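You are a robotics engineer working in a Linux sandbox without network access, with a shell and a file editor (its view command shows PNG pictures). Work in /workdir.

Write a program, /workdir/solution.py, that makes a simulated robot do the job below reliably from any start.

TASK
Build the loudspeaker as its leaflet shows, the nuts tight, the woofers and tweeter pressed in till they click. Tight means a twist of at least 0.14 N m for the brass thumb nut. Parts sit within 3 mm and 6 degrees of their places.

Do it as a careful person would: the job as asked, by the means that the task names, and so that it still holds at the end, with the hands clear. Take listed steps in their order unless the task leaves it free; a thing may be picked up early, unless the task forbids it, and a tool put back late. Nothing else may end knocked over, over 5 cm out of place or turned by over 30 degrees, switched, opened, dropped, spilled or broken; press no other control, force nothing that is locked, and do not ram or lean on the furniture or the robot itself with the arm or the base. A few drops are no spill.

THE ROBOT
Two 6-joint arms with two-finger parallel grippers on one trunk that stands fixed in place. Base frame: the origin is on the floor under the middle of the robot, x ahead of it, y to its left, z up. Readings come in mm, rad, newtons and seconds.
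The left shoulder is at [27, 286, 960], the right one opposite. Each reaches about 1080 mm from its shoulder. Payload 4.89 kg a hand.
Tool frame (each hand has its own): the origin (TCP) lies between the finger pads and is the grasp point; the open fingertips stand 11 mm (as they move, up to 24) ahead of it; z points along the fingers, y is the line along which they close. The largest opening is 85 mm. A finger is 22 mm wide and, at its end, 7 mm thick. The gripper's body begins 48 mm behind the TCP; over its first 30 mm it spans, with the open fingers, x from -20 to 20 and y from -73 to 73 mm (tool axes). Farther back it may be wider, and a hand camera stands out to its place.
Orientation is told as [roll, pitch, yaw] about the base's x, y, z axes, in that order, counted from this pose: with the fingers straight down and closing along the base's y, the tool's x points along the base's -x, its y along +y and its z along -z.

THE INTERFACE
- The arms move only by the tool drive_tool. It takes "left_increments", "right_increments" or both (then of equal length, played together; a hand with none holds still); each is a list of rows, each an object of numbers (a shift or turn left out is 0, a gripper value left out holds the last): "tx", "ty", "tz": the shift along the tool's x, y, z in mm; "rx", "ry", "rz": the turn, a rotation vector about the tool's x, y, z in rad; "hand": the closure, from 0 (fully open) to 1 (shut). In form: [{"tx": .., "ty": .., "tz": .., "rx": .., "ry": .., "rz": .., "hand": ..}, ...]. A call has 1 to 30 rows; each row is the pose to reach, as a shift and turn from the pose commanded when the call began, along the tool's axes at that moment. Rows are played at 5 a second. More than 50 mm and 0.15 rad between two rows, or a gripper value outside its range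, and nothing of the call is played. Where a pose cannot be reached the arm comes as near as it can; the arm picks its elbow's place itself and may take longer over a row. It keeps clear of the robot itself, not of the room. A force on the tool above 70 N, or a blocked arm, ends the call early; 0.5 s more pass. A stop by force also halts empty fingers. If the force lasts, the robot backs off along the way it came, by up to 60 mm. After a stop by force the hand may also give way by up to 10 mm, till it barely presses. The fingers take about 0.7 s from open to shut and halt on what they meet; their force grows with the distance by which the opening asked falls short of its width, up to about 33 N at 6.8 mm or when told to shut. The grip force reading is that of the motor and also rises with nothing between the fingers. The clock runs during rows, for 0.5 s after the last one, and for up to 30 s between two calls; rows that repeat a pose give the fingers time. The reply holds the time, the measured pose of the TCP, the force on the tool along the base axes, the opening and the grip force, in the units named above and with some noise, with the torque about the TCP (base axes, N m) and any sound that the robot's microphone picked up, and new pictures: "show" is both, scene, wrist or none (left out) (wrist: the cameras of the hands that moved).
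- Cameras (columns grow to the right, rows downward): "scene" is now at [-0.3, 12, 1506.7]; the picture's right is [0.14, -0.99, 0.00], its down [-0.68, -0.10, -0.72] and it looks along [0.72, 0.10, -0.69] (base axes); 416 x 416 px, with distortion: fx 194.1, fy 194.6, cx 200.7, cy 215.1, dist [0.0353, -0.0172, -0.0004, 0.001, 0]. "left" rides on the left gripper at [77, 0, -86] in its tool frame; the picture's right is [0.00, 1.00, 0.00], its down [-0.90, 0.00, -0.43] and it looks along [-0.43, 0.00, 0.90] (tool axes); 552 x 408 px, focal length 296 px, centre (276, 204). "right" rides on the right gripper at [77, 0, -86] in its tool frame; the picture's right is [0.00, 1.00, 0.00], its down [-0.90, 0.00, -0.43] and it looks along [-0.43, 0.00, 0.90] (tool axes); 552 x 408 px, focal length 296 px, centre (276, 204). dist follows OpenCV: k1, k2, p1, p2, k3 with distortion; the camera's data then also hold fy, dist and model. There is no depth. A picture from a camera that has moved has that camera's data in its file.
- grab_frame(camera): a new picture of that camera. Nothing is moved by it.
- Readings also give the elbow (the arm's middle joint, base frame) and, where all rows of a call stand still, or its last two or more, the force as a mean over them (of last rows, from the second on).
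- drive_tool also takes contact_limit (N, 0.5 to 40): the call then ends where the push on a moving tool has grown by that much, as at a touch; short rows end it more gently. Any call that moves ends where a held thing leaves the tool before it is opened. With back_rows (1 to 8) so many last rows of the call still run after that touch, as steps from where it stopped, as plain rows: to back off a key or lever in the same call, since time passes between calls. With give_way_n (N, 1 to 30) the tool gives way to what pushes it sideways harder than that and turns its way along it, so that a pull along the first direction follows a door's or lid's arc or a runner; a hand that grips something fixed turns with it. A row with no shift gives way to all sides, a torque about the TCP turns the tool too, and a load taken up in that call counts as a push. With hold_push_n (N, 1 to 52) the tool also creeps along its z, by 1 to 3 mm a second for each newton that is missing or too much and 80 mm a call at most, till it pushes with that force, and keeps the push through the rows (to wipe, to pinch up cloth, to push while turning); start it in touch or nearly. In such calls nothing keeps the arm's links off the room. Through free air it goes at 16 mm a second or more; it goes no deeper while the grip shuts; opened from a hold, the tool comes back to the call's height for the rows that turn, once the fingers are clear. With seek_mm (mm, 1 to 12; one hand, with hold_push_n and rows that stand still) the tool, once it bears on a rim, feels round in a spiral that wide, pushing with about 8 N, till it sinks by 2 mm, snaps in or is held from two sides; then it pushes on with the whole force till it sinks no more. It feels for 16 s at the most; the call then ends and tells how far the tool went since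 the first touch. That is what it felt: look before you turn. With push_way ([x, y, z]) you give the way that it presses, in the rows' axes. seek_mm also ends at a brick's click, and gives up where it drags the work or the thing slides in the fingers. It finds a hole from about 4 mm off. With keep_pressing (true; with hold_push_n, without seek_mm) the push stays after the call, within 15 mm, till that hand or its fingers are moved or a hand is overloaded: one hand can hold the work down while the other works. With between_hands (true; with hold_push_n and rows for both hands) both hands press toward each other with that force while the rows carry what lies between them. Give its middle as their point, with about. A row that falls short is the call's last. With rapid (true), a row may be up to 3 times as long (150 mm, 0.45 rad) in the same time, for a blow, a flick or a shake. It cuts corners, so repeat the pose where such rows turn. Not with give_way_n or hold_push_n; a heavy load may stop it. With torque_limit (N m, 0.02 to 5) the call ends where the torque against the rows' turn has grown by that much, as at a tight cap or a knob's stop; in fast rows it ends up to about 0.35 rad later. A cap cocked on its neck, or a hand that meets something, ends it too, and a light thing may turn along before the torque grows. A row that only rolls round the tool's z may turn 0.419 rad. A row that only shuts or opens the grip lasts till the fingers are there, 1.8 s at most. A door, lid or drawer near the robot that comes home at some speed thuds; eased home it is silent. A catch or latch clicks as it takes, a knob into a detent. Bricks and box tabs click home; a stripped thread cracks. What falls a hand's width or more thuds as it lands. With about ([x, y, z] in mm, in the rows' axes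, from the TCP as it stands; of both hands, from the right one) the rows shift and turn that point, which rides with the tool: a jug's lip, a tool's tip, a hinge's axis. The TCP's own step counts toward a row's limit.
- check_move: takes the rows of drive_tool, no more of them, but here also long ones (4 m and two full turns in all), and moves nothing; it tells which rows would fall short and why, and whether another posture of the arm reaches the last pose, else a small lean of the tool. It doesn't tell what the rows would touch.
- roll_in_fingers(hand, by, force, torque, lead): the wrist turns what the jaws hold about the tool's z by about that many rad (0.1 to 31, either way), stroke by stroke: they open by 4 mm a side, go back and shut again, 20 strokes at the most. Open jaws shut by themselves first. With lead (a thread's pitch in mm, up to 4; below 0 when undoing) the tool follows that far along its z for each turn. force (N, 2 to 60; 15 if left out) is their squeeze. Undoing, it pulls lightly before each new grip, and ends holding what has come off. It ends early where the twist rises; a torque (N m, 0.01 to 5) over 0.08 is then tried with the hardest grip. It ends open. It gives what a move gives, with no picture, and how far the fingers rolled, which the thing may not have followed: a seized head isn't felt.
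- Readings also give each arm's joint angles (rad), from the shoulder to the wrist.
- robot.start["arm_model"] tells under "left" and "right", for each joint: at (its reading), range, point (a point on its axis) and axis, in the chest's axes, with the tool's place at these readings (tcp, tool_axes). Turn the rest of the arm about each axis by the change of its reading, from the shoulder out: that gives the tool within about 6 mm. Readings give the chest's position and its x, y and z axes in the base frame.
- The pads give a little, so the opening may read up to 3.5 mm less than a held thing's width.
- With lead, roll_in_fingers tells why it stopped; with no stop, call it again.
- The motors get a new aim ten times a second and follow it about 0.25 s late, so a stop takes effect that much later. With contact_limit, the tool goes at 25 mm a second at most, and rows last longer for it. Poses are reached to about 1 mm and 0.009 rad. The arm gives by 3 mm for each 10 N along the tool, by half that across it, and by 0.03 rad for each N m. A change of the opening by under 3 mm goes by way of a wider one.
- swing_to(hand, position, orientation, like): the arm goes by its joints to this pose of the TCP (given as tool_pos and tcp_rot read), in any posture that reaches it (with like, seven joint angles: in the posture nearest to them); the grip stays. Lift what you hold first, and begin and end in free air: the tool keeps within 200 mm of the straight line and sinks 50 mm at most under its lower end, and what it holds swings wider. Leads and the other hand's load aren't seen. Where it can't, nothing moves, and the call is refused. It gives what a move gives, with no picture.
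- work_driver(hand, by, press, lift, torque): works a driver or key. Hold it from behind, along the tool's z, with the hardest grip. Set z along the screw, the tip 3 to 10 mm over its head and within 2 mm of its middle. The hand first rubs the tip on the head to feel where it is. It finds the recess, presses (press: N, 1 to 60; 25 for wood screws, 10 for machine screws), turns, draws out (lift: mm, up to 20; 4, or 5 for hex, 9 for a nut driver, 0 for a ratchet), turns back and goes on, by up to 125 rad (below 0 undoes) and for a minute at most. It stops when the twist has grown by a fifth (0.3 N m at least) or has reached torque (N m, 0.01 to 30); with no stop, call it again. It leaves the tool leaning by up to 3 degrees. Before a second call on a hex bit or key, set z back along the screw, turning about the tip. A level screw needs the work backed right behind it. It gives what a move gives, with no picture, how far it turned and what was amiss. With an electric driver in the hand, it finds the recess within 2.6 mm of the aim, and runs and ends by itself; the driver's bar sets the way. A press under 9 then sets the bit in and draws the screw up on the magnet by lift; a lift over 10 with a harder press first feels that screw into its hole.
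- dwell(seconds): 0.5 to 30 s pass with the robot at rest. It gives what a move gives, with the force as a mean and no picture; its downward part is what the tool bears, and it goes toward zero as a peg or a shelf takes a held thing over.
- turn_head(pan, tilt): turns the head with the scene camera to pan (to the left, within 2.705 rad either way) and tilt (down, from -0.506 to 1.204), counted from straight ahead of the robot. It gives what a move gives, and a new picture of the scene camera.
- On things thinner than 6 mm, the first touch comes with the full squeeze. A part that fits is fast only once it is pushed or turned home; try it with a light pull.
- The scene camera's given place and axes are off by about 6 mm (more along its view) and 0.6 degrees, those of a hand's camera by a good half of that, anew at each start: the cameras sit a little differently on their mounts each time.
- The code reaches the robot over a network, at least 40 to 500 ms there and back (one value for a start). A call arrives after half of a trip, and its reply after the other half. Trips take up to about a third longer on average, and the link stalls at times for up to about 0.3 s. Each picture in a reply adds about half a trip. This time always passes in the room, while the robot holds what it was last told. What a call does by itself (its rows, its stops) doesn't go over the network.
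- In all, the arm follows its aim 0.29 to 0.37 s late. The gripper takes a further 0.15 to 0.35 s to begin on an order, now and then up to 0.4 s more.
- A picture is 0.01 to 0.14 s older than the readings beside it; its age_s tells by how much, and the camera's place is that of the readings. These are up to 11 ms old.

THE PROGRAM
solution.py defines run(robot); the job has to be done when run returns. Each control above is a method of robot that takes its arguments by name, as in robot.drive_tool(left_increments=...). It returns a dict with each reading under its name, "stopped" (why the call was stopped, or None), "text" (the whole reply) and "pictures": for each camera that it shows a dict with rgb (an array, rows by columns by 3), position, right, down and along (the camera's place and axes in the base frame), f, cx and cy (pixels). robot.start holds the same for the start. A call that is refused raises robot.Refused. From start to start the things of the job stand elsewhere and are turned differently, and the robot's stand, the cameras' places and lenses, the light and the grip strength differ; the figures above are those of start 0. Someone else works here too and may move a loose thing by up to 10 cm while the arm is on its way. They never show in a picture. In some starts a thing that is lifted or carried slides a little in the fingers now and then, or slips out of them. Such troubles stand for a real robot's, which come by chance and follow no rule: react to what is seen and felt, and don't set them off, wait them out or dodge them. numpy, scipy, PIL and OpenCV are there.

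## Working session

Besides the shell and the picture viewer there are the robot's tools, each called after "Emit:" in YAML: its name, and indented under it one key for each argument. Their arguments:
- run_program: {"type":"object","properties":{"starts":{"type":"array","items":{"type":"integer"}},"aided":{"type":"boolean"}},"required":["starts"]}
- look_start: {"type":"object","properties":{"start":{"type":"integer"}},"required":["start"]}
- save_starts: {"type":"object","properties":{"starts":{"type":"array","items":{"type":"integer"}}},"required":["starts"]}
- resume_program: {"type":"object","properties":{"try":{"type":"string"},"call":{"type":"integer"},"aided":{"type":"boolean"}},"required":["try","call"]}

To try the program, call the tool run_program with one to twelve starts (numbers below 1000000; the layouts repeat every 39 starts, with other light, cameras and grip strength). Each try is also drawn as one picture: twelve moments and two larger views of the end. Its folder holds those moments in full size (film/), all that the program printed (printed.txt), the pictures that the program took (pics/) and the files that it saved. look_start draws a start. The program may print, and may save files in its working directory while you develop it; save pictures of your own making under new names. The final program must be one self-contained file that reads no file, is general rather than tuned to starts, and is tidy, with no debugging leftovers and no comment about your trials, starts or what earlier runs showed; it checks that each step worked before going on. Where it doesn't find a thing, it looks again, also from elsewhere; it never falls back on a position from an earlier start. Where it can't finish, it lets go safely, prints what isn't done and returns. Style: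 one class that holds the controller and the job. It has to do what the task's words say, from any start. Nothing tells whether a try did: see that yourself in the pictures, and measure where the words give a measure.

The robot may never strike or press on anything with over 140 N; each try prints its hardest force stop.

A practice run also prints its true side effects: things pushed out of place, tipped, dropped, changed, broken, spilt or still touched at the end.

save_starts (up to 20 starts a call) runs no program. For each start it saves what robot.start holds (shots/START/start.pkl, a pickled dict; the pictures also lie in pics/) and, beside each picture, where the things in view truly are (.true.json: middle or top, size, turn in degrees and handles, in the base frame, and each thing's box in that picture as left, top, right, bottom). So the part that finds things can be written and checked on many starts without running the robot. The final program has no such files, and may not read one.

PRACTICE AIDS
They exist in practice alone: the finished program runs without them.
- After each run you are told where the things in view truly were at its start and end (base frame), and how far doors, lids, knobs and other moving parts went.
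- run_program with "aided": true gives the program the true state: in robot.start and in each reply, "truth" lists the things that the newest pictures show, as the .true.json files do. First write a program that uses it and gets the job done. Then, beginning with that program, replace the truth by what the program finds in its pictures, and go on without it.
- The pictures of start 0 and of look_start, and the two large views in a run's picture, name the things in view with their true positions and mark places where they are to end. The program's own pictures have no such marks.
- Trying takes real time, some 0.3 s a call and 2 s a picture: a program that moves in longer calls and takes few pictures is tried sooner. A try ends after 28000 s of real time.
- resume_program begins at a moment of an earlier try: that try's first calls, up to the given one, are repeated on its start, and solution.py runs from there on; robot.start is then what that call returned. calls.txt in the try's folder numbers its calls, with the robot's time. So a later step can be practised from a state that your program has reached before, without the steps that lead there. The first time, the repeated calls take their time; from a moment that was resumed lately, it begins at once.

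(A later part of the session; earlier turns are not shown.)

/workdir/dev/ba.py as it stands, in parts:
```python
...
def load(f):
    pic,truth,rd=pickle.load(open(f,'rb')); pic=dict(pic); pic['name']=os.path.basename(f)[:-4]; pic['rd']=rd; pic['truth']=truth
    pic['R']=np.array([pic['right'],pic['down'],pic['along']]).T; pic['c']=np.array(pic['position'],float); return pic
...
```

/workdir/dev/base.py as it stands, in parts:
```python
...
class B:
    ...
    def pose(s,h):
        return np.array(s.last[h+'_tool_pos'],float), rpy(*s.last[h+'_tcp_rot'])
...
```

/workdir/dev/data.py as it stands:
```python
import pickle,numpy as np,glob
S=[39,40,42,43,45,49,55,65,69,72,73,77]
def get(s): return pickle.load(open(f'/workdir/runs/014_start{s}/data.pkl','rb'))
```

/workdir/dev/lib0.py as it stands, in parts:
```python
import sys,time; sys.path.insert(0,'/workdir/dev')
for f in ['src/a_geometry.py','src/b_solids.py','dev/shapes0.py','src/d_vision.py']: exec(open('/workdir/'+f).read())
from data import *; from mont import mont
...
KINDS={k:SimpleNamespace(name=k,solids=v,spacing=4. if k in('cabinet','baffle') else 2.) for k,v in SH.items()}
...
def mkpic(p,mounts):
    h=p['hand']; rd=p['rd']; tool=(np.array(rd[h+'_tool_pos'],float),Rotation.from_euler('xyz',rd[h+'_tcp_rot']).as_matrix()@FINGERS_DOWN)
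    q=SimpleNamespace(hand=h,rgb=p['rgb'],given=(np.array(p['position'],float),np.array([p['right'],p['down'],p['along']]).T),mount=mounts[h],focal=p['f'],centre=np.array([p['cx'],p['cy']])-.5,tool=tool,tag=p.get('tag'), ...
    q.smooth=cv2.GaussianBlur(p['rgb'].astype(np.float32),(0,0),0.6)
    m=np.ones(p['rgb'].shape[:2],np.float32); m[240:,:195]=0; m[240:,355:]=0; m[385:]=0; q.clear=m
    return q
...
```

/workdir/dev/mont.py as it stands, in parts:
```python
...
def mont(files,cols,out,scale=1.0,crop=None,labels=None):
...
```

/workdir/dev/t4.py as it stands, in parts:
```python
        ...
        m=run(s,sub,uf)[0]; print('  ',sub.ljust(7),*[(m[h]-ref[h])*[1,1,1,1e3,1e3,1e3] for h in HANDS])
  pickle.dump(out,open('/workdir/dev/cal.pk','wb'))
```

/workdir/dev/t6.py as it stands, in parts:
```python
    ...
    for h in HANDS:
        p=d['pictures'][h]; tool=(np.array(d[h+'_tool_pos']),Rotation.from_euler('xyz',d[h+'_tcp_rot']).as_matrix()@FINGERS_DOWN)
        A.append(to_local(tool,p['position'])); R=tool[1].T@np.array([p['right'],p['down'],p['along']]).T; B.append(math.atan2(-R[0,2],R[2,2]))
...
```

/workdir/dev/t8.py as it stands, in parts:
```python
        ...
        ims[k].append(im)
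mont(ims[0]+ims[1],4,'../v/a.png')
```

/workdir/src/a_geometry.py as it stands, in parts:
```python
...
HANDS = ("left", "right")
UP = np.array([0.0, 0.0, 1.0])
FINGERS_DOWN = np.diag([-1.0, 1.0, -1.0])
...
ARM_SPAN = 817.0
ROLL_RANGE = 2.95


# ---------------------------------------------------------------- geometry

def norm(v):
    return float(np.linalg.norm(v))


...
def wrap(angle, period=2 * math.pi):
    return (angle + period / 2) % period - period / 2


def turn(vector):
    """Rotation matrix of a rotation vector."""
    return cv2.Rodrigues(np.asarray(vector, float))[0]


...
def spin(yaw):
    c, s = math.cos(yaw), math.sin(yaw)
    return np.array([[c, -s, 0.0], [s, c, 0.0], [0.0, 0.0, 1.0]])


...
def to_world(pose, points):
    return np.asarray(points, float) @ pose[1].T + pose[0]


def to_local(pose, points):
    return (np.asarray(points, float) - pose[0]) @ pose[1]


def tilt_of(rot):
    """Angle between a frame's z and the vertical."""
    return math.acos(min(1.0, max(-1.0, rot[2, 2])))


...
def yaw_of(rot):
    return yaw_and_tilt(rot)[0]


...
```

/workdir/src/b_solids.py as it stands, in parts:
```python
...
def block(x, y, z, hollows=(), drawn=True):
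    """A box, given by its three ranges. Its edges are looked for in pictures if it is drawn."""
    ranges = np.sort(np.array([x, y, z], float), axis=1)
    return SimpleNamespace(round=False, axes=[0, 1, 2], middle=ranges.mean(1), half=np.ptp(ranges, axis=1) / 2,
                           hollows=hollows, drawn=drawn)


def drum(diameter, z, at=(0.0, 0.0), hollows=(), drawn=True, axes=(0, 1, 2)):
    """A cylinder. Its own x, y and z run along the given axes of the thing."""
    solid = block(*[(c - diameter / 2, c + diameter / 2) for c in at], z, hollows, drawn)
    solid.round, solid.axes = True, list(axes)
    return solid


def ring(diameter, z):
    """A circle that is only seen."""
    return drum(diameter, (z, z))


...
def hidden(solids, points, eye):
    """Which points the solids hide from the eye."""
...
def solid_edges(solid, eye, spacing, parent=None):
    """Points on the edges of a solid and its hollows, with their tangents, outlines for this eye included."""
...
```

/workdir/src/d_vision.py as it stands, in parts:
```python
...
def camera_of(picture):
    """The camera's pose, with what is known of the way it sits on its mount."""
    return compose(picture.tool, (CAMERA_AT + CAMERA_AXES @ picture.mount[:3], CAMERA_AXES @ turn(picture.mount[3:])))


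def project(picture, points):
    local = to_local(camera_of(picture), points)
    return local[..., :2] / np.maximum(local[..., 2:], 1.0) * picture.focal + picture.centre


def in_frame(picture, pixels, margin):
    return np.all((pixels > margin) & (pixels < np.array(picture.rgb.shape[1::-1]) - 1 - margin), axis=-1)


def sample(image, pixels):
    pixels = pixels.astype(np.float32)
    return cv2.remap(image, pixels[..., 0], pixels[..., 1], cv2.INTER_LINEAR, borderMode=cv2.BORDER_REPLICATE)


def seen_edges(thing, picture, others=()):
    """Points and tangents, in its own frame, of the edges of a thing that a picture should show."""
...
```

```bash
cd /workdir/dev; cat > shapes0.py <<'E'
STUDS = [(sx * 112.5, sy * 42.5) for sx, sy in ((1, 1), (-1, -1), (1, -1), (-1, 1))]
SH={
 'cabinet':[block((-125,125),(-55,55),(0,74),[block((-113.2,113.2),(-43.2,43.2),(12,200))])]+[drum(3.6,(74,96),at) for at in STUDS]+[drum(9.4,(12,16),(0,s*28)) for s in(-1,1)],
 'baffle':[block((-125,125),(-55,55),(0,8.8),[drum(d,(-50,50),at) for d,at in [(44.7,(72,0)),(44.7,(-72,0)),(32.7,(0,0))]+[(5.7,a) for a in STUDS]])],
 'brace':[block((-2.9,2.9),(-42.1,42.1),(0.3,59.6),[drum(34.3,(-50,50),(0,30),axes=(1,2,0))])],
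 'pad':[block((-25.5,25.5),(-28.5,28.5),(1,18.6))],
 'crossover':[block((-22,22),(-36.1,36.1),(0,1.2),[drum(4.6,(-9,9),(0,s*28)) for s in(-1,1)]),drum(29.5,(1.2,23.7))]+[drum(8.5,(1.2,15),(s*15,s*22)) for s in(-1,1)],
 'woofer':[drum(55.8,(28,35.4),hollows=[drum(47,(0,50),drawn=False)]),ring(46.8,36.4),ring(37.3,33.9),ring(13.4,28.9),drum(40,(0,27))],
 'tweeter':[drum(41.6,(18,25.4),hollows=[drum(33,(0,50),drawn=False)]),ring(32.6,26.6),ring(17,22.4),drum(28,(0,17))],
 'nut':[drum(20.8,(3.8,12.7),hollows=[drum(5,(-9,20))]),drum(14,(0,3.8))],
}
NAME={'speaker cabinet':'cabinet','front baffle':'baffle','cabinet brace':'brace','damping pad':'pad','crossover board':'crossover','woofer':'woofer','tweeter':'tweeter','brass thumb nut':'nut'}
HALF={'cabinet':48,'baffle':4.5,'brace':30,'pad':10,'crossover':12,'woofer':18,'tweeter':13.3,'nut':6.5}
E
sed -i "s/^USE=.*/USE=('cabinet','baffle','crossover','nut','brace','woofer','tweeter')/" t4.py; python t4.py | grep -A1 survey | grep -v '^--' | head -8
cat > t10.py <<'E'
from lib0 import *
import pickle,collections
np.set_printoptions(precision=2,suppress=True,linewidth=200)
cal=pickle.load(open('cal.pk','rb'))
def tones(p):
    l=np.log(p.smooth+6); return np.stack([l[...,0]-l[...,1],l[...,1]-l[...,2],l[...,1]],-1)
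def grey(pics):
    t=np.concatenate([tones(p)[:240:4,::4].reshape(-1,3) for p in pics]); t=t[t[:,2]>4.1]; c=np.array([.04,.04])
    for r in(.2,.12,.07,.05):
        k=t[np.linalg.norm(t[:,:2]-c,axis=1)<r]; c=np.median(k[:,:2],0)
    return np.median(k,0)
PTS={'cabinet':{'top':[(x,y,74) for x in(-80,0,80) for y in(-49,49)],'floor':[(x,0,12) for x in(-80,-15,80)],'side':[(x,y,40) for x in(-80,80) for y in(-55.1,55.1,42.5,-42.5)]},
 'baffle':{'top':[(x,y,9) for x in(-100,-36,36,100) for y in(-35,35)],'board':[(x,y,-12) for x in(-100,0,100) for y in(-90,90)]},
 'brace':{'top':[(0,y,60) for y in(-20,20)],'side':[(x,y,30) for x in(-3.1,3.1) for y in(-30,30)]},
 'pad':{'top':[(x,y,20) for x in(-12,12) for y in(-12,12)]},
 'crossover':{'pcb':[(-13,24,1.3),(13,-24,1.3)],'coil':[(0,0,24)]},
 'woofer':{'cone':[(13,0,32),(-13,0,32),(0,13,32)],'rim':[(25.5,0,36),(-25.5,0,36)]},
 'tweeter':{'in':[(13,0,23),(-13,0,23)],'rim':[(18.5,0,26),(-18.5,0,26)]},
 'nut':{'top':[(6.5,0,13),(-6.5,0,13)],'around':[(25,0,0),(-25,0,0),(0,25,0)]}}
A=collections.defaultdict(list)
for s in S:
    pics=[mkpic(p,cal[s][0]) for p in get(s)]; T=[SimpleNamespace(kind=KINDS[k],pose=p) for k,p in cal[s][1]]
    g={h:grey([p for p in pics if p.hand==h][:4]) for h in HANDS}; print(s,*g.values(),end=' | ' if s!=77 else '\n')
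    for p in pics:
        tn=tones(p)-g[p.hand]; eye=camera_of(p)[0]
        for t in T:
            for n,L in PTS[t.kind.name].items():
                W=to_world(t.pose,L); u=project(p,W); ok=in_frame(p,u,4)&(sample(p.clear,u[None])[0]>.99)
                for o in T: ok&=~hidden(o.kind.solids,to_local(o.pose,W),to_local(o.pose,eye))
                key=t.kind.name+' '+n
                if n=='around': key='table' if t.pose[0][2]<744 else 'board'
                if n=='board': ok&=np.linalg.norm(W[:,:2],axis=1)<norm(t.pose[0][:2])
                A[key]+=list(sample(tn,u[None])[0][ok])
for k,v in A.items(): print(k.ljust(15),len(v),*[np.percentile(np.array(v)[:,i],[2,10,50,90,98]) for i in range(3)])
E
python t10.py
```

```text
   survey  [-0.01  0.11  0.01 -0.03 -0.12  0.1 ] [-0.19  0.17  0.33 -0.08 -0.02 -0.84]
   all     [ 0.   -0.04 -0.01 -0.14  0.   -0.01] [ 0.14 -0.05 -0.   -0.16 -0.44 -0.09]
   survey  [-0.11  0.2   0.32 -0.05  0.24 -0.3 ] [ 0.    0.12  0.12 -0.35  0.82  0.87]
   all     [ 0.06 -0.02 -0.   -0.07 -0.18 -0.04] [-0.   -0.03 -0.   -0.12  0.01  0.02]
   survey  [-0.   -0.28  0.15 -0.77  0.18 -0.18] [-0.13  0.86 -0.17  5.75  1.15 -0.94]
   all     [ 0.01 -0.    0.    0.   -0.02 -0.03] [-0.16 -0.25 -0.   -0.77  0.37 -0.08]
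   survey  [ 0.26 -0.09  0.18 -0.14 -0.31  0.22] [-0.02  0.49  0.13  1.07  0.06 -0.11]
   all     [-0.1  -0.01  0.   -0.03  0.28  0.07] [-0.01 -0.1  -0.01 -0.32  0.03  0.02]
39 [0.   0.03 4.84] [0.02 0.04 5.  ] | 40 [-0.03  0.05  5.05] [-0.01  0.05  5.2 ] | 42 [0.08 0.1  5.23] [0.04 0.1  4.87] | 43 [0.01 0.03 5.04] [0.04 0.05 5.11] | 45 [0.07 0.16 4.83] [0.1  0.15 5.01] | 49 [0.07 0.12 4.87] [0.09 0.12 5.02] | 55 [0.07 0.09 4.92] [0.06 0.09 5.33] | 65 [-0.02  0.08  5.02] [0.04 0.07 4.95] | 69 [0.07 0.1  4.82] [0.05 0.09 5.02] | 72 [0.02 0.05 4.88] [0.02 0.04 4.98] | 73 [0.02 0.1  4.84] [0.06 0.1  4.94] | 77 [0.03 0.08 4.94] [-0.    0.05  5.02]
cabinet top     622 [0.21 0.24 0.31 0.37 0.39] [0.11 0.13 0.21 0.3  0.34] [-0.95 -0.84 -0.55 -0.24 -0.13]
cabinet floor   325 [0.17 0.21 0.28 0.36 0.41] [0.06 0.1  0.17 0.27 0.37] [-1.26 -1.02 -0.72 -0.43 -0.27]
cabinet side    471 [0.12 0.19 0.4  0.57 0.64] [0.07 0.12 0.37 0.6  0.68] [-2.12 -1.93 -1.37 -0.7  -0.49]
brace top       155 [0.3  0.31 0.32 0.34 0.34] [0.3  0.31 0.34 0.38 0.39] [-0.89 -0.76 -0.54 -0.42 -0.36]
brace side      233 [0.25 0.31 0.35 0.38 0.4 ] [0.28 0.34 0.41 0.47 0.51] [-1.32 -1.24 -1.02 -0.78 -0.64]
crossover pcb   159 [-0.61 -0.56 -0.4  -0.21 -0.17] [0.15 0.18 0.31 0.44 0.47] [-0.7  -0.59 -0.32 -0.08  0.09]
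crossover coil  80 [-0.    0.01  0.02  0.04  0.04] [-0.03 -0.03 -0.01 -0.    0.  ] [-1.24 -1.1  -0.86 -0.54 -0.42]
pad top         627 [0.02 0.03 0.03 0.04 0.04] [0.03 0.03 0.04 0.06 0.07] [-0.07  0.02  0.23  0.39  0.47]
baffle top      644 [0.02 0.03 0.04 0.04 0.05] [0.03 0.04 0.05 0.07 0.08] [-0.12  0.01  0.24  0.37  0.44]
baffle board    280 [0.17 0.18 0.2  0.22 0.23] [0.28 0.32 0.39 0.42 0.44] [-0.37 -0.23  0.    0.19  0.28]
woofer cone     394 [0.15 0.2  0.23 0.26 0.27] [0.58 0.67 0.96 1.08 1.13] [-0.41 -0.27 -0.03  0.15  0.26]
woofer rim      243 [0.   0.01 0.03 0.08 0.14] [-0.03 -0.02  0.    0.09  0.23] [-1.4  -1.2  -0.91 -0.61 -0.51]
tweeter in      129 [0.   0.01 0.03 0.05 0.07] [-0.04 -0.03 -0.01  0.01  0.03] [-1.71 -1.6  -1.28 -0.96 -0.7 ]
tweeter rim     127 [0.   0.01 0.02 0.07 0.13] [-0.03 -0.02 -0.01  0.06  0.17] [-1.12 -0.98 -0.75 -0.59 -0.51]
nut top         589 [-0.08 -0.03  0.24  0.29  0.32] [0.02 0.28 1.02 1.13 1.2 ] [-0.78 -0.6   0.01  0.52  0.67]
table           502 [-0.01 -0.    0.01  0.02  0.32] [-0.02 -0.01  0.    0.01  0.38] [-0.6  -0.33 -0.07  0.12  0.19]
board           432 [0.   0.16 0.19 0.21 0.23] [0.01 0.29 0.36 0.41 0.44] [-0.27 -0.16  0.05  0.19  0.27]
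```

```bash
cd /workdir
cat > src/c_parts.py <<'E'


# ---------------------------------------------------------------- the parts

def part_kind(name, count, solids, **facts):
    """A kind of part. Its frame lies in the middle of its underside.

    colour, patch and patch_z: the patch of colour by which it is found from above
    lying: the tilts at which it can lie apart from upright
    stand: what it rests on at first, and what stays behind
    """
    kind = SimpleNamespace(name=name, count=count, solids=solids, spacing=2.0, round=False, lying=(), stand=[])
    vars(kind).update(facts)
    kind.points = np.vstack([edge[0] for solid in solids for edge in solid_edges(solid, 1e4 * UP, 5.0)])
    kind.middle = kind.points[:, 2].max() / 2 * UP
    return kind


STUDS = [(112.5, 42.5), (-112.5, -42.5), (112.5, -42.5), (-112.5, 42.5)]
SIDES = (-1, 1)

CABINET = part_kind(
    "cabinet", 1,
    [block((-125, 125), (-55, 55), (0, 74), [block((-113.2, 113.2), (-43.2, 43.2), (12, 200))])]
    + [drum(3.6, (74, 96), at) for at in STUDS] + [drum(9.4, (12, 16), (0, 28 * side)) for side in SIDES],
    spacing=4.0, colour="brown", patch=(250, 110), patch_z=60, rests=(0,))
BAFFLE = part_kind(
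    "baffle", 1,
    [block((-125, 125), (-55, 55), (0, 8.8),
           [drum(44.7, (-50, 50), (72 * side, 0)) for side in SIDES] + [drum(32.7, (-50, 50))]
           + [drum(5.7, (-50, 50), at) for at in STUDS])],
    spacing=4.0, colour="pale", patch=(250, 110), patch_z=27, rests=(20, 0, 8),
    stand=[block((36 * side - 6, 36 * side + 6), (-66, 66), (-12, 0)) for side in SIDES])
BRACE = part_kind(
    "brace", 2, [block((-2.9, 2.9), (-42.1, 42.1), (0.3, 59.6), [drum(34.3, (-50, 50), (0, 30), axes=(1, 2, 0))])],
    colour="brown", patch=(14, 84), patch_z=50, rests=(8,), lying=(1.57,),
    stand=[block((3.5 * side, 12 * side), (-26, 26), (0, 10)) for side in SIDES])
CROSSOVER = part_kind(
    "crossover board", 1,
    [block((-22, 22), (-36.1, 36.1), (0, 1.2), [drum(4.6, (-9, 9), (0, 28 * side)) for side in SIDES]),
     drum(29.5, (1.2, 23.7))] + [drum(8.5, (1.2, 15), (15 * side, 22 * side)) for side in SIDES],
    colour="green", patch=(44, 72), patch_z=6, rests=(0, 8), lying=(1.9, 3.14))
WOOFER = part_kind(
    "woofer", 2,
    [drum(55.8, (28, 35.4), hollows=[drum(47, (0, 50), drawn=False)]), drum(40, (0, 27)),
     ring(46.8, 36.4), ring(37.3, 33.9), ring(13.4, 28.9)],
    round=True, colour="driver", patch=(54, 54), patch_z=32, rests=(0, 8), lying=(1.26, 3.14))
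TWEETER = part_kind(
    "tweeter", 1,
    [drum(41.6, (18, 25.4), hollows=[drum(33, (0, 50), drawn=False)]), drum(28, (0, 17)),
     ring(32.6, 26.6), ring(17, 22.4)],
    round=True, colour="black", patch=(40, 40), patch_z=24, rests=(0, 8), lying=(1.15, 3.14))
PAD = part_kind(
    "damping pad", 2, [block((-25.5, 25.5), (-28.5, 28.5), (1, 18.6))],
    colour="pale", patch=(52, 58), patch_z=22, rests=(0, 8), lying=(1.57,))
NUT = part_kind(
    "thumb nut", 4, [drum(20.8, (3.8, 12.7), hollows=[drum(5, (-9, 20))]), drum(14, (0, 3.8))],
    spacing=1.2, round=True, colour="brass", patch=(21, 21), patch_z=14, rests=(0, 8), lying=(0.85, 1.57, 3.14))
KINDS = (CABINET, BAFFLE, CROSSOVER, BRACE, WOOFER, TWEETER, PAD, NUT)

OPEN_FINGERS = SimpleNamespace(spacing=1.0, solids=[face for side in SIDES for face in (
    block((11, 11), (44.1 * side, 49.2 * side), (-26.7, 7.9)),
    block((-10.6, 11), (42.5 * side, 42.5 * side), (-26.7, 10.7)))])


def thing_at(kind, pose):
    return SimpleNamespace(kind=kind, pose=pose, match=0.0, score=0.0)


def middle_of(thing):
    return to_world(thing.pose, thing.kind.middle)


def points_of(thing):
    return to_world(thing.pose, thing.kind.points)


def resting(kind, place, level, rot):
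    """The pose of a part that lies on a level, with its middle over a place."""
    offset = rot @ kind.middle
    return np.array([place[0] - offset[0], place[1] - offset[1], level - (kind.points @ rot[2]).min()]), rot
E
cat > src/e_finding.py <<'E'


# ---------------------------------------------------------------- finding things by colour

def tones_of(smooth):
    """Redness, yellowness and brightness, as logarithms."""
    red, green, blue = np.moveaxis(np.log(smooth + 6.0), -1, 0)
    return np.stack([red - green, green - blue, green], -1)


def table_grey(pictures):
    """The tones of the commonest grey in a camera's pictures."""
    tones = np.vstack([tones_of(picture.smooth[:240:4, ::4]).reshape(-1, 3) for picture in pictures])
    tones, grey = tones[tones[:, 2] > 4.1], np.array([0.04, 0.07, 0.0])
    for radius in (0.2, 0.12, 0.07, 0.05, 0.04):
        distances = np.linalg.norm(tones[:, :2] - grey[:2], axis=1)
        grey = np.median(tones[distances <= max(radius, distances.min())], axis=0)
    return grey


def likeness(picture, colour):
    """How much each pixel looks like a colour, from 0 to 1."""
    def ramp(values, low, high):
        return np.clip((values - low) / (high - low), 0.0, 1.0)

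    red, yellow, light = np.moveaxis(tones_of(picture.smooth) - picture.grey, -1, 0)
    tint = np.hypot(red, yellow)
    brass = ramp(yellow - red, 0.22, 0.6) * ramp(red, -0.17, -0.09)
    black = ramp(light, -0.4, -0.75) * ramp(tint, 0.3, 0.15)
    rules = dict(
        brass=lambda: brass, black=lambda: black, driver=lambda: np.maximum(brass, black),
        green=lambda: ramp(red, -0.08, -0.18),
        brown=lambda: ramp(red - 0.6 * yellow, 0.03, 0.09),
        pale=lambda: ramp(tint, 0.22, 0.15) * ramp(light, -0.4, -0.15) * ramp(red + yellow + 0.1 * light, 0.03, 0.07),
        table=lambda: ramp(tint, 0.14, 0.08) * ramp(light, -0.95, -0.7),
        board=lambda: ramp(yellow, 0.15, 0.25) * ramp(red - 0.6 * yellow, 0.05, 0.02) * ramp(light, -0.9, -0.6))
    return rules[colour]().astype(np.float32)


def clear_of(picture, things):
    """The picture's mask of clear pixels, less those that the things cover."""
    clear = picture.clear.copy()
    for thing in things:
        points = points_of(thing)
        if to_local(camera_of(picture), points)[:, 2].min() > 20:
            outline = cv2.convexHull(project(picture, points).round().astype(np.int32))
            cv2.fillConvexPoly(clear, outline, 0.0)
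            cv2.polylines(clear, [outline], True, 0.0, 4)
    return clear


def plan_grid(centre, half):
    steps = np.arange(-half, half + 1, CELL)
    return np.stack(np.meshgrid(centre[0] + steps, centre[1] + steps), -1)


def plan_view(pictures, colour, grid, height, known):
    """For each cell of a level grid: the sum of its likeness to a colour, and how many pictures show it."""
    points = np.dstack([grid, np.full(grid.shape[:2], height)])
    total, count = np.zeros((2, *grid.shape[:2]), np.float32)
    for picture in pictures:
        pixels = np.clip(project(picture, points), -9, 9999)
        shown = sample(clear_of(picture, known), pixels) * in_frame(picture, pixels, 1)
        shown *= np.linalg.norm(grid - camera_of(picture)[0][:2], axis=-1) < 1.2 * (camera_of(picture)[0][2] - height)
        total += shown * sample(likeness(picture, colour), pixels)
        count += shown
    return total, count


def patches(kind, pictures, grid, known, size=None, height=None):
    """Yields places and yaws at which the colour of a kind stands out in its shape, the clearest first."""
    half = np.array(size or kind.patch) / 2
    total, count = plan_view(pictures, kind.colour, grid, TABLE + (height or kind.patch_z), known)
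    local = plan_grid((0, 0), CELL * math.ceil((norm(half) + 16) / CELL))
    best, best_yaw = np.full(total.shape, -1.0), np.zeros(total.shape)
    for yaw in [0.0] if kind.round else np.arange(0, math.pi, min(0.2, 9 / norm(half))):
        off = np.abs(local @ spin(yaw)[:2, :2])
        outside = np.linalg.norm(off, axis=-1) - half[0] if kind.round else (off - half).max(-1)
        shares = []
        for mask in (outside < 0, (outside > 4) & (outside < 16)):
            kernel = (mask / mask.sum()).astype(np.float32)
            shares.append(cv2.filter2D(total, -1, kernel) / (cv2.filter2D(count, -1, kernel) + 0.4))
        score = shares[0] - shares[1]
        best_yaw[score > best] = yaw
        best = np.maximum(best, score)
    best[np.linalg.norm(grid, axis=-1) > FARTHEST] = -1.0
    while best.max() > 0.1:
        cell = np.unravel_index(best.argmax(), best.shape)
        yield grid[cell], best_yaw[cell]
        best[np.linalg.norm(grid - grid[cell], axis=-1) < 0.9 * half.max() + 6] = -1.0


def level_slack(shift, swing):
    return np.array([shift, shift, 0.05, 1e-4, 1e-4, swing])


def settle(kind, place, yaw, pictures, others, blur=4.0):
    """The part of a kind that best explains the pictures near a place, however it lies there."""
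    pictures = [picture for picture in pictures if shows(picture, np.array([*place[:2], TABLE + kind.patch_z]))]
    others = [other for other in others if norm(other.pose[0][:2] - place[:2]) < 260]
    swing = 1e-4 if kind.round else min(0.15, 8 / max(kind.patch))
    yaws = (yaw, yaw + math.pi / 2) if kind is PAD else (yaw,)

    def tried(level, rot, slack):
        return fit(thing_at(kind, resting(kind, place, TABLE + level, rot)), pictures, slack, others, rot)

    def best_of(things):
        sound = [thing for thing in things if TABLE - 4 < points_of(thing)[:, 2].min() < TABLE + max(kind.rests) + 6]
        return max(sound, key=lambda thing: thing.score, default=thing_at(kind, None))

    upright = best_of([tried(level, spin(yaw), level_slack(blur, swing)) for level in kind.rests for yaw in yaws])
    if kind is CABINET:
        return upright
    tilted = [tried(np.median(kind.rests), spin(yaw), np.array([blur, blur, 4, 0.13, 0.13, swing])) for yaw in yaws]
    if upright.match < 0.6:
        headings = np.arange(0, 2 * math.pi, math.pi / 4)
        rots = [spin(heading) @ turn([0, tilt, 0]) for tilt in kind.lying for heading in headings if kind.round]
        rots += [spin(yaw + k * math.pi / 2) @ turn(side * tilt * axis) for tilt in kind.lying for k in (0, 1)
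                 for axis in np.eye(3)[:2] for side in SIDES if not kind.round]
        tilted += [tried(4, rot, np.array([blur, blur, blur, 0.2, 0.2, swing])) for rot in rots]
    tilted = best_of(tilted)
    if tilted.pose is not None:
        slack = np.array([1.5, 1.5, 1.5, 0.08, 0.08, swing / 2])
        tilted = best_of([tilted, fit(tilted, pictures, slack, others, tilted.pose[1])])
    return tilted if tilted.score > 1.08 * upright.score and tilted.pose is not None else upright


def shows(picture, point):
    pixel = project(picture, point)
    return in_frame(picture, pixel, 0) and to_local(camera_of(picture), point)[2] > 0


def find(kind, pictures, grid, known, wanted):
    """Up to so many parts of a kind that the pictures show on a grid, apart from the known things."""
    found = []
    for place, yaw in itertools.islice(patches(kind, pictures, grid, known), wanted + 2):
        thing = settle(kind, place, yaw, pictures, known, 9.0 if kind.spacing > 3 else 4.0)
        if thing.match > LEAST_MATCH:
            found.append(thing)
    found.sort(key=lambda thing: -thing.match)
    return [thing for index, thing in enumerate(found)
            if all(norm(middle_of(thing) - middle_of(other)) > 0.7 * max(kind.patch) for other in found[:index])][:wanted]
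E
python - <<'E'
s=open('src/a_geometry.py').read()
s=s.replace('''ROLL_RANGE = 2.95
''','''ROLL_RANGE = 2.95
MOUNT_SLACK = np.array([4.0, 4.0, 4.0, 0.01, 0.01, 0.01])
TABLE = 740.0
FARTHEST = 1160.0
CELL = 3.0
LEAST_MATCH = 0.36
''')
open('src/a_geometry.py','w').write(s)
E
cd dev; cat > lib.py <<'E'
import sys,time,glob,pickle,copy; sys.path.insert(0,'/workdir/dev')
for f in sorted(glob.glob('/workdir/src/*.py')): exec(compile(open(f).read(),f,'exec'))
from data import *; from mont import mont
np.set_printoptions(precision=2,suppress=True,linewidth=200)
NAME={'speaker cabinet':CABINET,'front baffle':BAFFLE,'cabinet brace':BRACE,'damping pad':PAD,'crossover board':CROSSOVER,'woofer':WOOFER,'tweeter':TWEETER,'brass thumb nut':NUT}
def mkpic(p,mounts):
    h=p['hand']; rd=p['rd']; tool=(np.array(rd[h+'_tool_pos'],float),Rotation.from_euler('xyz',rd[h+'_tcp_rot']).as_matrix()@FINGERS_DOWN)
    q=SimpleNamespace(hand=h,rgb=p['rgb'],mount=mounts[h],focal=p['f'],centre=np.array([p['cx'],p['cy']])-.5,tool=tool,tag=p.get('tag'),width=rd[h+'_grip_width'])
    q.smooth=cv2.GaussianBlur(p['rgb'].astype(np.float32),(0,0),0.6)
    m=np.ones(p['rgb'].shape[:2],np.float32); m[240:,:195]=0; m[240:,355:]=0; m[385:]=0; q.clear=m
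    return q
def truth_things(P):
    T=[]
    for p in P:
        for t in p['truth']:
            if t['name'] not in NAME: continue
            k=NAME[t['name']]; c=np.array(t['centre'],float)
            if any(u.kind is k and norm(u.c-c)<8 for u in T): continue
            T.append(SimpleNamespace(kind=k,c=c,tilt=t['tilt'],t=t,pose=(c-k.middle,spin(math.radians(t['yaw'])))))
    return T
def draw(things,pic,scale=2,others=()):
    im=cv2.resize(pic.rgb[...,::-1],None,fx=scale,fy=scale,interpolation=cv2.INTER_CUBIC)
    for t in things:
        pts,_=seen_edges(t,pic,[o for o in list(things)+list(others) if o is not t])
        for u in (project(pic,to_world(t.pose,pts))+.5)*scale-.5: cv2.circle(im,tuple(np.round(u*16).astype(int)),int(8 if scale<4 else 16),(255,255,0),-1,cv2.LINE_AA,4)
    return im
def crop(im,pic,pt,half,scale):
    u=(project(pic,pt)+.5)*scale; return cv2.getRectSubPix(im,(2*half,2*half),tuple(map(float,u)))
def loaded(s):
    cal=pickle.load(open('/workdir/dev/cal.pk','rb')); P=get(s); pics=[mkpic(p,cal[s][0]) for p in P]
    for h in HANDS:
        g=table_grey([p for p in pics if p.hand==h][:6])
        for p in pics:
            if p.hand==h: p.grey=g
    return P,pics
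def report(t,T):
    u=min([u for u in T if u.kind is t.kind],key=lambda u:norm(u.c-middle_of(t)),default=None)
    if u is None: return f"{t.kind.name[:3]} ?? m{t.match:.2f}",9
    e=norm(u.c-middle_of(t)); ti=math.degrees(tilt_of(t.pose[1])); dy=0 if t.kind.round else math.degrees(wrap(yaw_of(t.pose[1])-yaw_of(u.pose[1]),math.pi))
    bad=e>2.5 or abs(ti-u.tilt)>6 or abs(dy)>4
    return f"{'**' if bad else ''}{t.kind.name[:3]} m{t.match:.2f}"+(f" e{e:.1f} T{ti:.0f}/{u.tilt} y{dy:.0f}" if bad or u.tilt else ''),bad
E
cat > t11.py <<'E'
from lib import *
for s in map(int,sys.argv[1:]):
    P,pics=loaded(s); T=truth_things(P); sv=[p for p in pics if p.tag=='survey']; pan=P[0]['pan']
    grid=plan_grid(spin(pan)@[830,0,0],720); known=[]; t0=time.time(); out=[]
    for k in KINDS:
        F=find(k,sv,grid,known,k.count); known+=F; out+=[report(t,T)[0] for t in F]+[f'**no {k.name}']*(sum(u.kind is k for u in T)-len(F))
    print(s,round(time.time()-t0),' | '.join(out),flush=True)
E
export OMP_NUM_THREADS=1 OPENBLAS_NUM_THREADS=1; (python t11.py 39 40 42 43 45 49 > /tmp/a.txt &  python t11.py 55 65 69 72 73 77 > /tmp/b.txt; wait); cat /tmp/a.txt /tmp/b.txt
```

```text
39 29 cab m0.75 | baf m0.87 | cro m0.85 | bra m0.81 | **bra m0.51 e432.4 T91/0 y20 | woo m0.77 e0.5 T17/18 y0 | woo m0.74 | twe m0.77 | dam m0.76 | dam m0.74 | thu m0.86 | thu m0.86 | thu m0.84 | thu m0.83
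40 24 cab m0.67 | baf m0.83 | cro m0.78 | bra m0.76 | bra m0.73 | woo m0.75 | woo m0.65 | twe m0.61 | dam m0.82 | dam m0.77 | thu m0.84 | thu m0.84 | thu m0.77 | thu m0.63 e1.5 T90/90 y0
42 23 cab m0.79 | baf m0.87 | cro m0.88 | bra m0.81 | bra m0.80 | woo m0.78 | woo m0.75 | twe m0.75 | dam m0.80 | dam m0.79 e1.0 T8/9 y0 | thu m0.86 | thu m0.84 | **thu m0.82 e100.1 T0/0 y0 | thu m0.82
43 24 cab m0.79 | baf m0.87 | cro m0.86 | bra m0.81 | bra m0.68 | woo m0.72 | woo m0.72 | **twe m0.93 e1093.0 T62/0 y0 | dam m0.87 | dam m0.85 e1.2 T11/11 y1 | thu m0.81 | **thu m0.78 e0.9 T52/44 y0 | thu m0.76 | thu m0.76
45 28 cab m0.75 | baf m0.86 | cro m0.82 | bra m0.80 | bra m0.79 | woo m0.70 | woo m0.70 | twe m0.63 | dam m0.78 | dam m0.73 e0.6 T7/7 y-0 | thu m0.86 | thu m0.83 | thu m0.77 | thu m0.74
49 26 cab m0.68 | baf m0.84 | cro m0.81 | bra m0.79 | bra m0.70 | woo m0.68 | woo m0.67 | **twe m0.83 e1106.7 T60/0 y0 | dam m0.81 e0.3 T9/10 y-0 | dam m0.71 | thu m0.80 | thu m0.79 | thu m0.77 | thu m0.72
55 27 cab m0.78 | baf m0.81 | cro m0.81 | bra m0.82 | bra m0.77 | woo m0.76 | woo m0.74 | **twe m0.88 e1081.3 T59/66 y0 | dam m0.78 | dam m0.75 | thu m0.83 | thu m0.82 | thu m0.82 | thu m0.80
65 24 **no cabinet | baf m0.89 | cro m0.85 e0.4 T15/16 y-0 | bra m0.83 | bra m0.82 | **woo m0.90 e879.9 T70/0 y0 | woo m0.78 | twe m0.71 | dam m0.82 e1.7 T8/8 y0 | dam m0.80 | thu m0.87 | thu m0.86 | thu m0.82 | thu m0.81
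69 28 **no cabinet | baf m0.87 | cro m0.82 e0.6 T15/15 y0 | bra m0.79 | bra m0.75 | woo m0.73 | woo m0.70 | **twe m0.94 e1099.4 T62/0 y0 | dam m0.76 | dam m0.74 | thu m0.84 | thu m0.83 | thu m0.75 | **thu m0.68 e393.2 T0/0 y0
72 27 **cab m0.39 e421.0 T0/0 y-2 | baf m0.88 | cro m0.78 | bra m0.82 | bra m0.81 | **woo m0.86 e893.1 T63/0 y0 | woo m0.79 | twe m0.71 | dam m0.78 e1.8 T9/9 y-1 | dam m0.74 | thu m0.88 | thu m0.85 | thu m0.85 | thu m0.84
73 26 cab m0.71 | baf m0.85 | cro m0.85 | bra m0.77 | bra m0.65 | woo m0.73 | woo m0.58 e0.6 T72/72 y0 | twe m0.64 | dam m0.79 | dam m0.67 | thu m0.82 | thu m0.81 | thu m0.78 | thu m0.73
77 24 **no cabinet | baf m0.81 | cro m0.82 | bra m0.79 | bra m0.77 | woo m0.76 | woo m0.70 | twe m0.66 | dam m0.73 | dam m0.66 | thu m0.84 | thu m0.76 | thu m0.75 e1.5 T19/16 y0 | **thu m0.64 e3.7 T0/52 y0
```

```bash
cd /workdir; ls src dev; cd dev; cat > t12.py <<'E'
from lib import *
ims=[]
for s in (65,69,72,77):
    P,pics=loaded(s); T=truth_things(P); sv=[p for p in pics if p.tag=='survey']; pan=P[0]['pan']
    grid=plan_grid(spin(pan)@[830,0,0],720)
    tot,cnt=plan_view(sv,'brown',grid,800,[])
    im=np.dstack([(cnt==0)*90,tot/(cnt+.01)*255,tot/(cnt+.01)*255]).astype(np.uint8)
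    c=[t for t in T if t.kind is CABINET][0]
    out=[]
    for pl,y in itertools.islice(patches(CABINET,sv,grid,[]),4):
        cv2.circle(im,tuple(((pl-grid[0,0])/CELL).astype(int)),4,(0,0,255),-1); out.append((pl.round(),round(math.degrees(y))))
    print(s,c.c,c.t['yaw'],out); ims.append(im[:,60:380].copy())
mont(ims,4,'../v/a.png')
E
python t12.py
```

```text
dev:
ba.py
base.py
cal.pk
collect.py
data.py
e1.py
e2.py
e3.py
e4.py
e5.py
e6.py
e7.py
e8.py
e9.py
lib.py
lib0.py
mont.py
rect.py
shapes0.py
t1.py
t10.py
t11.py
t2.py
t3.py
t4.py
t5.py
t6.py
t7.py
t8.py
t9.py
tab.py
x.py

src:
a_geometry.py
b_solids.py
c_parts.py
d_vision.py
e_finding.py
65 [821. 119. 788.] -99.0 [(array([ 619., -589.]), 91), (array([511.,  71.]), 91), (array([ 520., -190.]), 91), (array([517., -64.]), 94)]
69 [712. 149. 788.] 175.0 [(array([510.,  63.]), 91), (array([ 519., -210.]), 91), (array([ 615., -591.]), 91), (array([516., -78.]), 91)]
72 [789.  67. 788.] -88.0 [(array([509.,  28.]), 91), (array([ 512., -239.]), 91), (array([506., 214.]), 91), (array([803.,  67.]), 91)]
77 [808. 113. 788.] -91.0 [(array([ 516., -199.]), 91), (array([510.,  71.]), 91), (array([516., -79.]), 91), (array([ 519., -319.]), 91)]
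```

View /workdir/v/a.png

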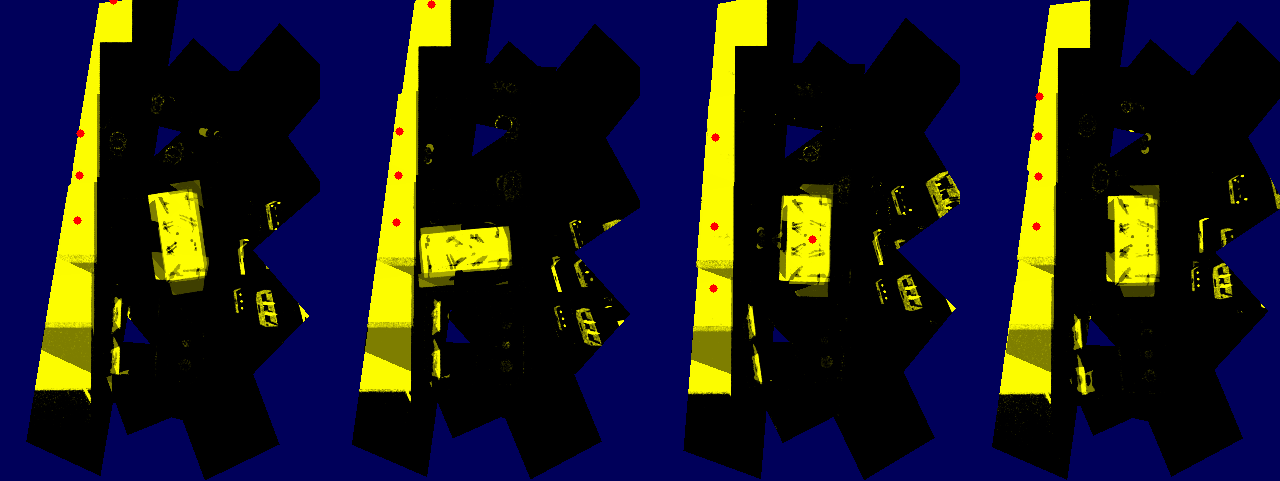

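```bash
cd /workdir/dev; cat > t12.py <<'E'
from lib import *
ims=[]
for s in (39,42,45,55,69,72):
    P,pics=loaded(s); T=truth_things(P); sv=pics; pan=P[0]['pan']
    grid=plan_grid(spin(pan)@[830,0,0],720)
    tot,cnt=plan_view(sv,'table',grid,740,T); tb,cb=plan_view(sv,'board',grid,748,T)
    im=np.dstack([tot/(cnt+.01)*255,tb/(cb+.01)*255,(cnt==0)*90]).astype(np.uint8)
    ims.append(im[:,30:420].copy() if s!=42 else im[:,:390].copy())
mont(ims,3,'../v/a.png')
E
python t12.py && echo ok
```

```text
ok
```

View /workdir/v/a.png

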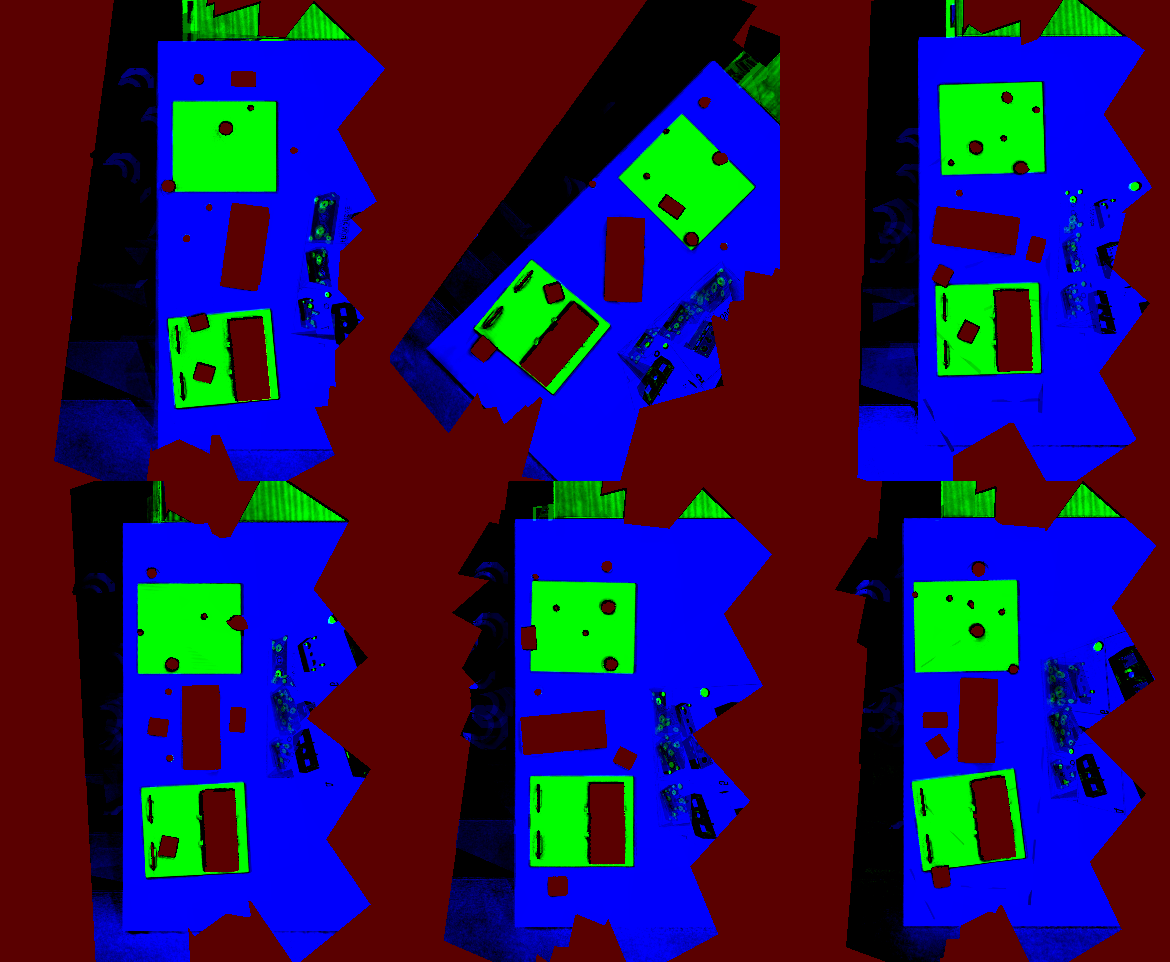

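```bash
cd /workdir; cat dev/x.py | head -40; grep -n "contact_limit\|roll_in\|hold_push" dev/e6.py dev/e7.py dev/e9.py | cut -c1-220; grep -h -i "stop\|heard" runs/010_start21/printed.txt runs/013_start21/printed.txt runs/009_start21/printed.txt | cut -c1-200 | sort | uniq | awk 'NR%4==1' | head -14; ls runs/013_start21; head -c 600 runs/013_start21/calls.txt
```

```text
def tip(w): return float(np.interp(w,[0,21,42.5,53,64.4,75,85],[23.9,24,22,20.2,17.7,14.6,10.7]))
def H(w): return float(np.clip(1-w/85,0,1))
LOG=open('log.txt','w')
def log(*a): print(*a,file=LOG,flush=True)
def st(b,h,tag):
    r=b.last; extra=[l for l in r['text'].split('\n') if not l.startswith(('t:','left','right','chest','head'))]
    log(tag,r['t'],r[h+'_tool_pos'],r[h+'_tcp_rot'],'F',r[h+'_force'],'T',r[h+'_ft_torque'],'w',r[h+'_grip_width'],r[h+'_grasp_force'],[e[:230] for e in extra])
def tr(b,h,name,near=None,snap='t'):
    r=b.robot.grab_frame(camera=h); pic=r['pictures'][h]
    pickle.dump((pic,r.get('truth'),{k:v for k,v in b.last.items() if k not in('pictures','truth')}),open(snap+'.pkl','wb'))
    T=[t for t in r['truth'] if t['name']==name]
    if near is not None: T.sort(key=lambda t:np.linalg.norm(np.array(t['centre'][:2])-near[:2]))
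    log('  truth',snap,[(t['centre'],t['yaw'],t['tilt']) for t in T[:1]])
    return T[0] if T else None
def near_yaw(y,ref=0): return ref+wrap(y-ref,math.pi)
def pick(b,h,xy,ztip,yaw,w,wo,name,tag,hold=1.0):
    R=rpy(0,0,yaw)
    p=b.pose(h)[0]; b.go(h,[p[0],p[1],max(p[2],910)],fix=False)
    b.go(h,[*xy,910],R,hand=H(wo),fix=False); b.go(h,[*xy,ztip+tip(w)+40],R); tr(b,h,name,np.array(xy),tag+'_pre')
    b.go(h,[*xy,ztip+tip(w)],R,step=15); st(b,h,tag+' down')
    b.go(h,hand=hold,hold=6,fix=False); st(b,h,tag+' shut')
    b.go(h,[*xy,ztip+tip(w)+30],R,step=10,fix=False); b.go(h,[*xy,910],R,fix=False); st(b,h,tag+' up'); return tr(b,h,name,np.array(xy),tag+'_held')
def axes(yaw): return np.array([math.cos(yaw),math.sin(yaw)]),np.array([-math.sin(yaw),math.cos(yaw)])
dev/e6.py:11:    b.go(h,[*C,780],R,step=2,contact_limit=4,fix=False); st(b,h,'xo touch'); tr(b,h,'crossover board',None,'xo_touch')
dev/e6.py:12:    b.take(robot.drive_tool(right_increments=[{}]*5,hold_push_n=20)); st(b,h,'xo push'); tr(b,h,'crossover board',None,'xo_seek')
dev/e6.py:22:        b.go(h,[*P,799],R,step=3,contact_limit=3,fix=False); st(b,h,'pad touch'); tr(b,h,'damping pad',P,f'pad{k}_touch')
dev/e6.py:28:        b.go(h,[*P,815],R,step=3,contact_limit=5,fix=False); st(b,h,'br touch'); tr(b,h,'cabinet brace',P,f'br{k}_touch')
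dev/e6.py:29:        b.take(robot.drive_tool(left_increments=[{}]*3,hold_push_n=10)); st(b,h,'br push'); tr(b,h,'cabinet brace',P,f'br{k}_seek')
dev/e6.py:35:    b.go(h,[*P,825],R,step=2,contact_limit=5,fix=False); st(b,h,'baf touch'); tr(b,h,'front baffle',P,'baf_touch')
dev/e6.py:37:        b.take(robot.drive_tool(left_increments=[{}]*3,hold_push_n=10,seek_mm=3)); st(b,h,'baf seek'); tr(b,h,'front baffle',P,'baf_seek')
dev/e7.py:9:        b.go(h,[*P,850],R,step=2,contact_limit=3,fix=False); st(b,h,'nut touch'); tr(b,h,'brass thumb nut',P,f'nut{k}_touch')
dev/e7.py:11:            b.take(robot.drive_tool(right_increments=[{}]*3,hold_push_n=8,seek_mm=3)); st(b,h,'nut seek'); tr(b,h,'brass thumb nut',P,f'nut{k}_seek')
dev/e7.py:13:            r=b.take(robot.roll_in_fingers(hand=h,by=6.3 if i==0 else 31,torque=0.2,lead=0.8)); st(b,h,'roll'); tr(b,h,'brass thumb nut',P,f'nut{k}_roll{i}')
dev/e7.py:20:        b.go(h,[*P,840],R,step=2,contact_limit=4,fix=False); st(b,h,'touch'); tr(b,h,nm,P,nm+'_touch')
dev/e7.py:22:            r=b.take(robot.drive_tool(right_increments=[{}]*4,hold_push_n=f)); st(b,h,f'push {f}'); tr(b,h,nm,P,nm+f'_push{f}')
dev/e9.py:6:        b.go(h,[*P,ztop+tip(w)-4],R,step=1,contact_limit=1.5,fix=False); st(b,h,'touch')
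dev/e9.py:8:            r=b.take(robot.drive_tool(right_increments=[{}]*10,hold_push_n=f)); st(b,h,f'push {f} {r["right_mean force"]}')
dev/e9.py:25:    b.go(h,[*P,849],R,step=2,contact_limit=6,fix=False); st(b,h,'in')
head pan, tilt: [0.021, 0.745] ['stopped', 'text', 't', 'left_tool_pos', 'left_tcp_rot', 'left_force', 'left_mean force', 'left_ft_torque', 'left_grip_width', 'left_grasp_force', 'left_joint angles', 
calls.txt
film
film.png
log.txt
pics
printed.txt
solution.py
tweeter_done.pkl
tweeter_held.pkl
tweeter_over.pkl
tweeter_pre.pkl
1 2.2 s drive_tool
2 3.7 s drive_tool
3 4.8 s drive_tool
4 7.0 s drive_tool
5 8.4 s drive_tool
6 9.8 s drive_tool
7 10.1 s grab_frame
8 11.8 s drive_tool
9 13.1 s drive_tool
10 16.1 s drive_tool
11 17.9 s drive_tool
12 19.5 s drive_tool
13 19.8 s grab_frame
14 23.6 s drive_tool
15 24.9 s drive_tool
16 27.3 s drive_tool
17 28.7 s drive_tool
18 32.5 s drive_tool
19 32.8 s grab_frame
20 34.9 s drive_tool
21 35.3 s grab_frame
22 36.5 s drive_tool
23 36.9 s grab_frame
24 39.8 s drive_tool
25 42.1 s drive_tool
26 43.5 s drive_tool
27 43.8 s grab_frame
28 47.3 s drive_tool
29 48.6 s drive_tool
30 49.
```

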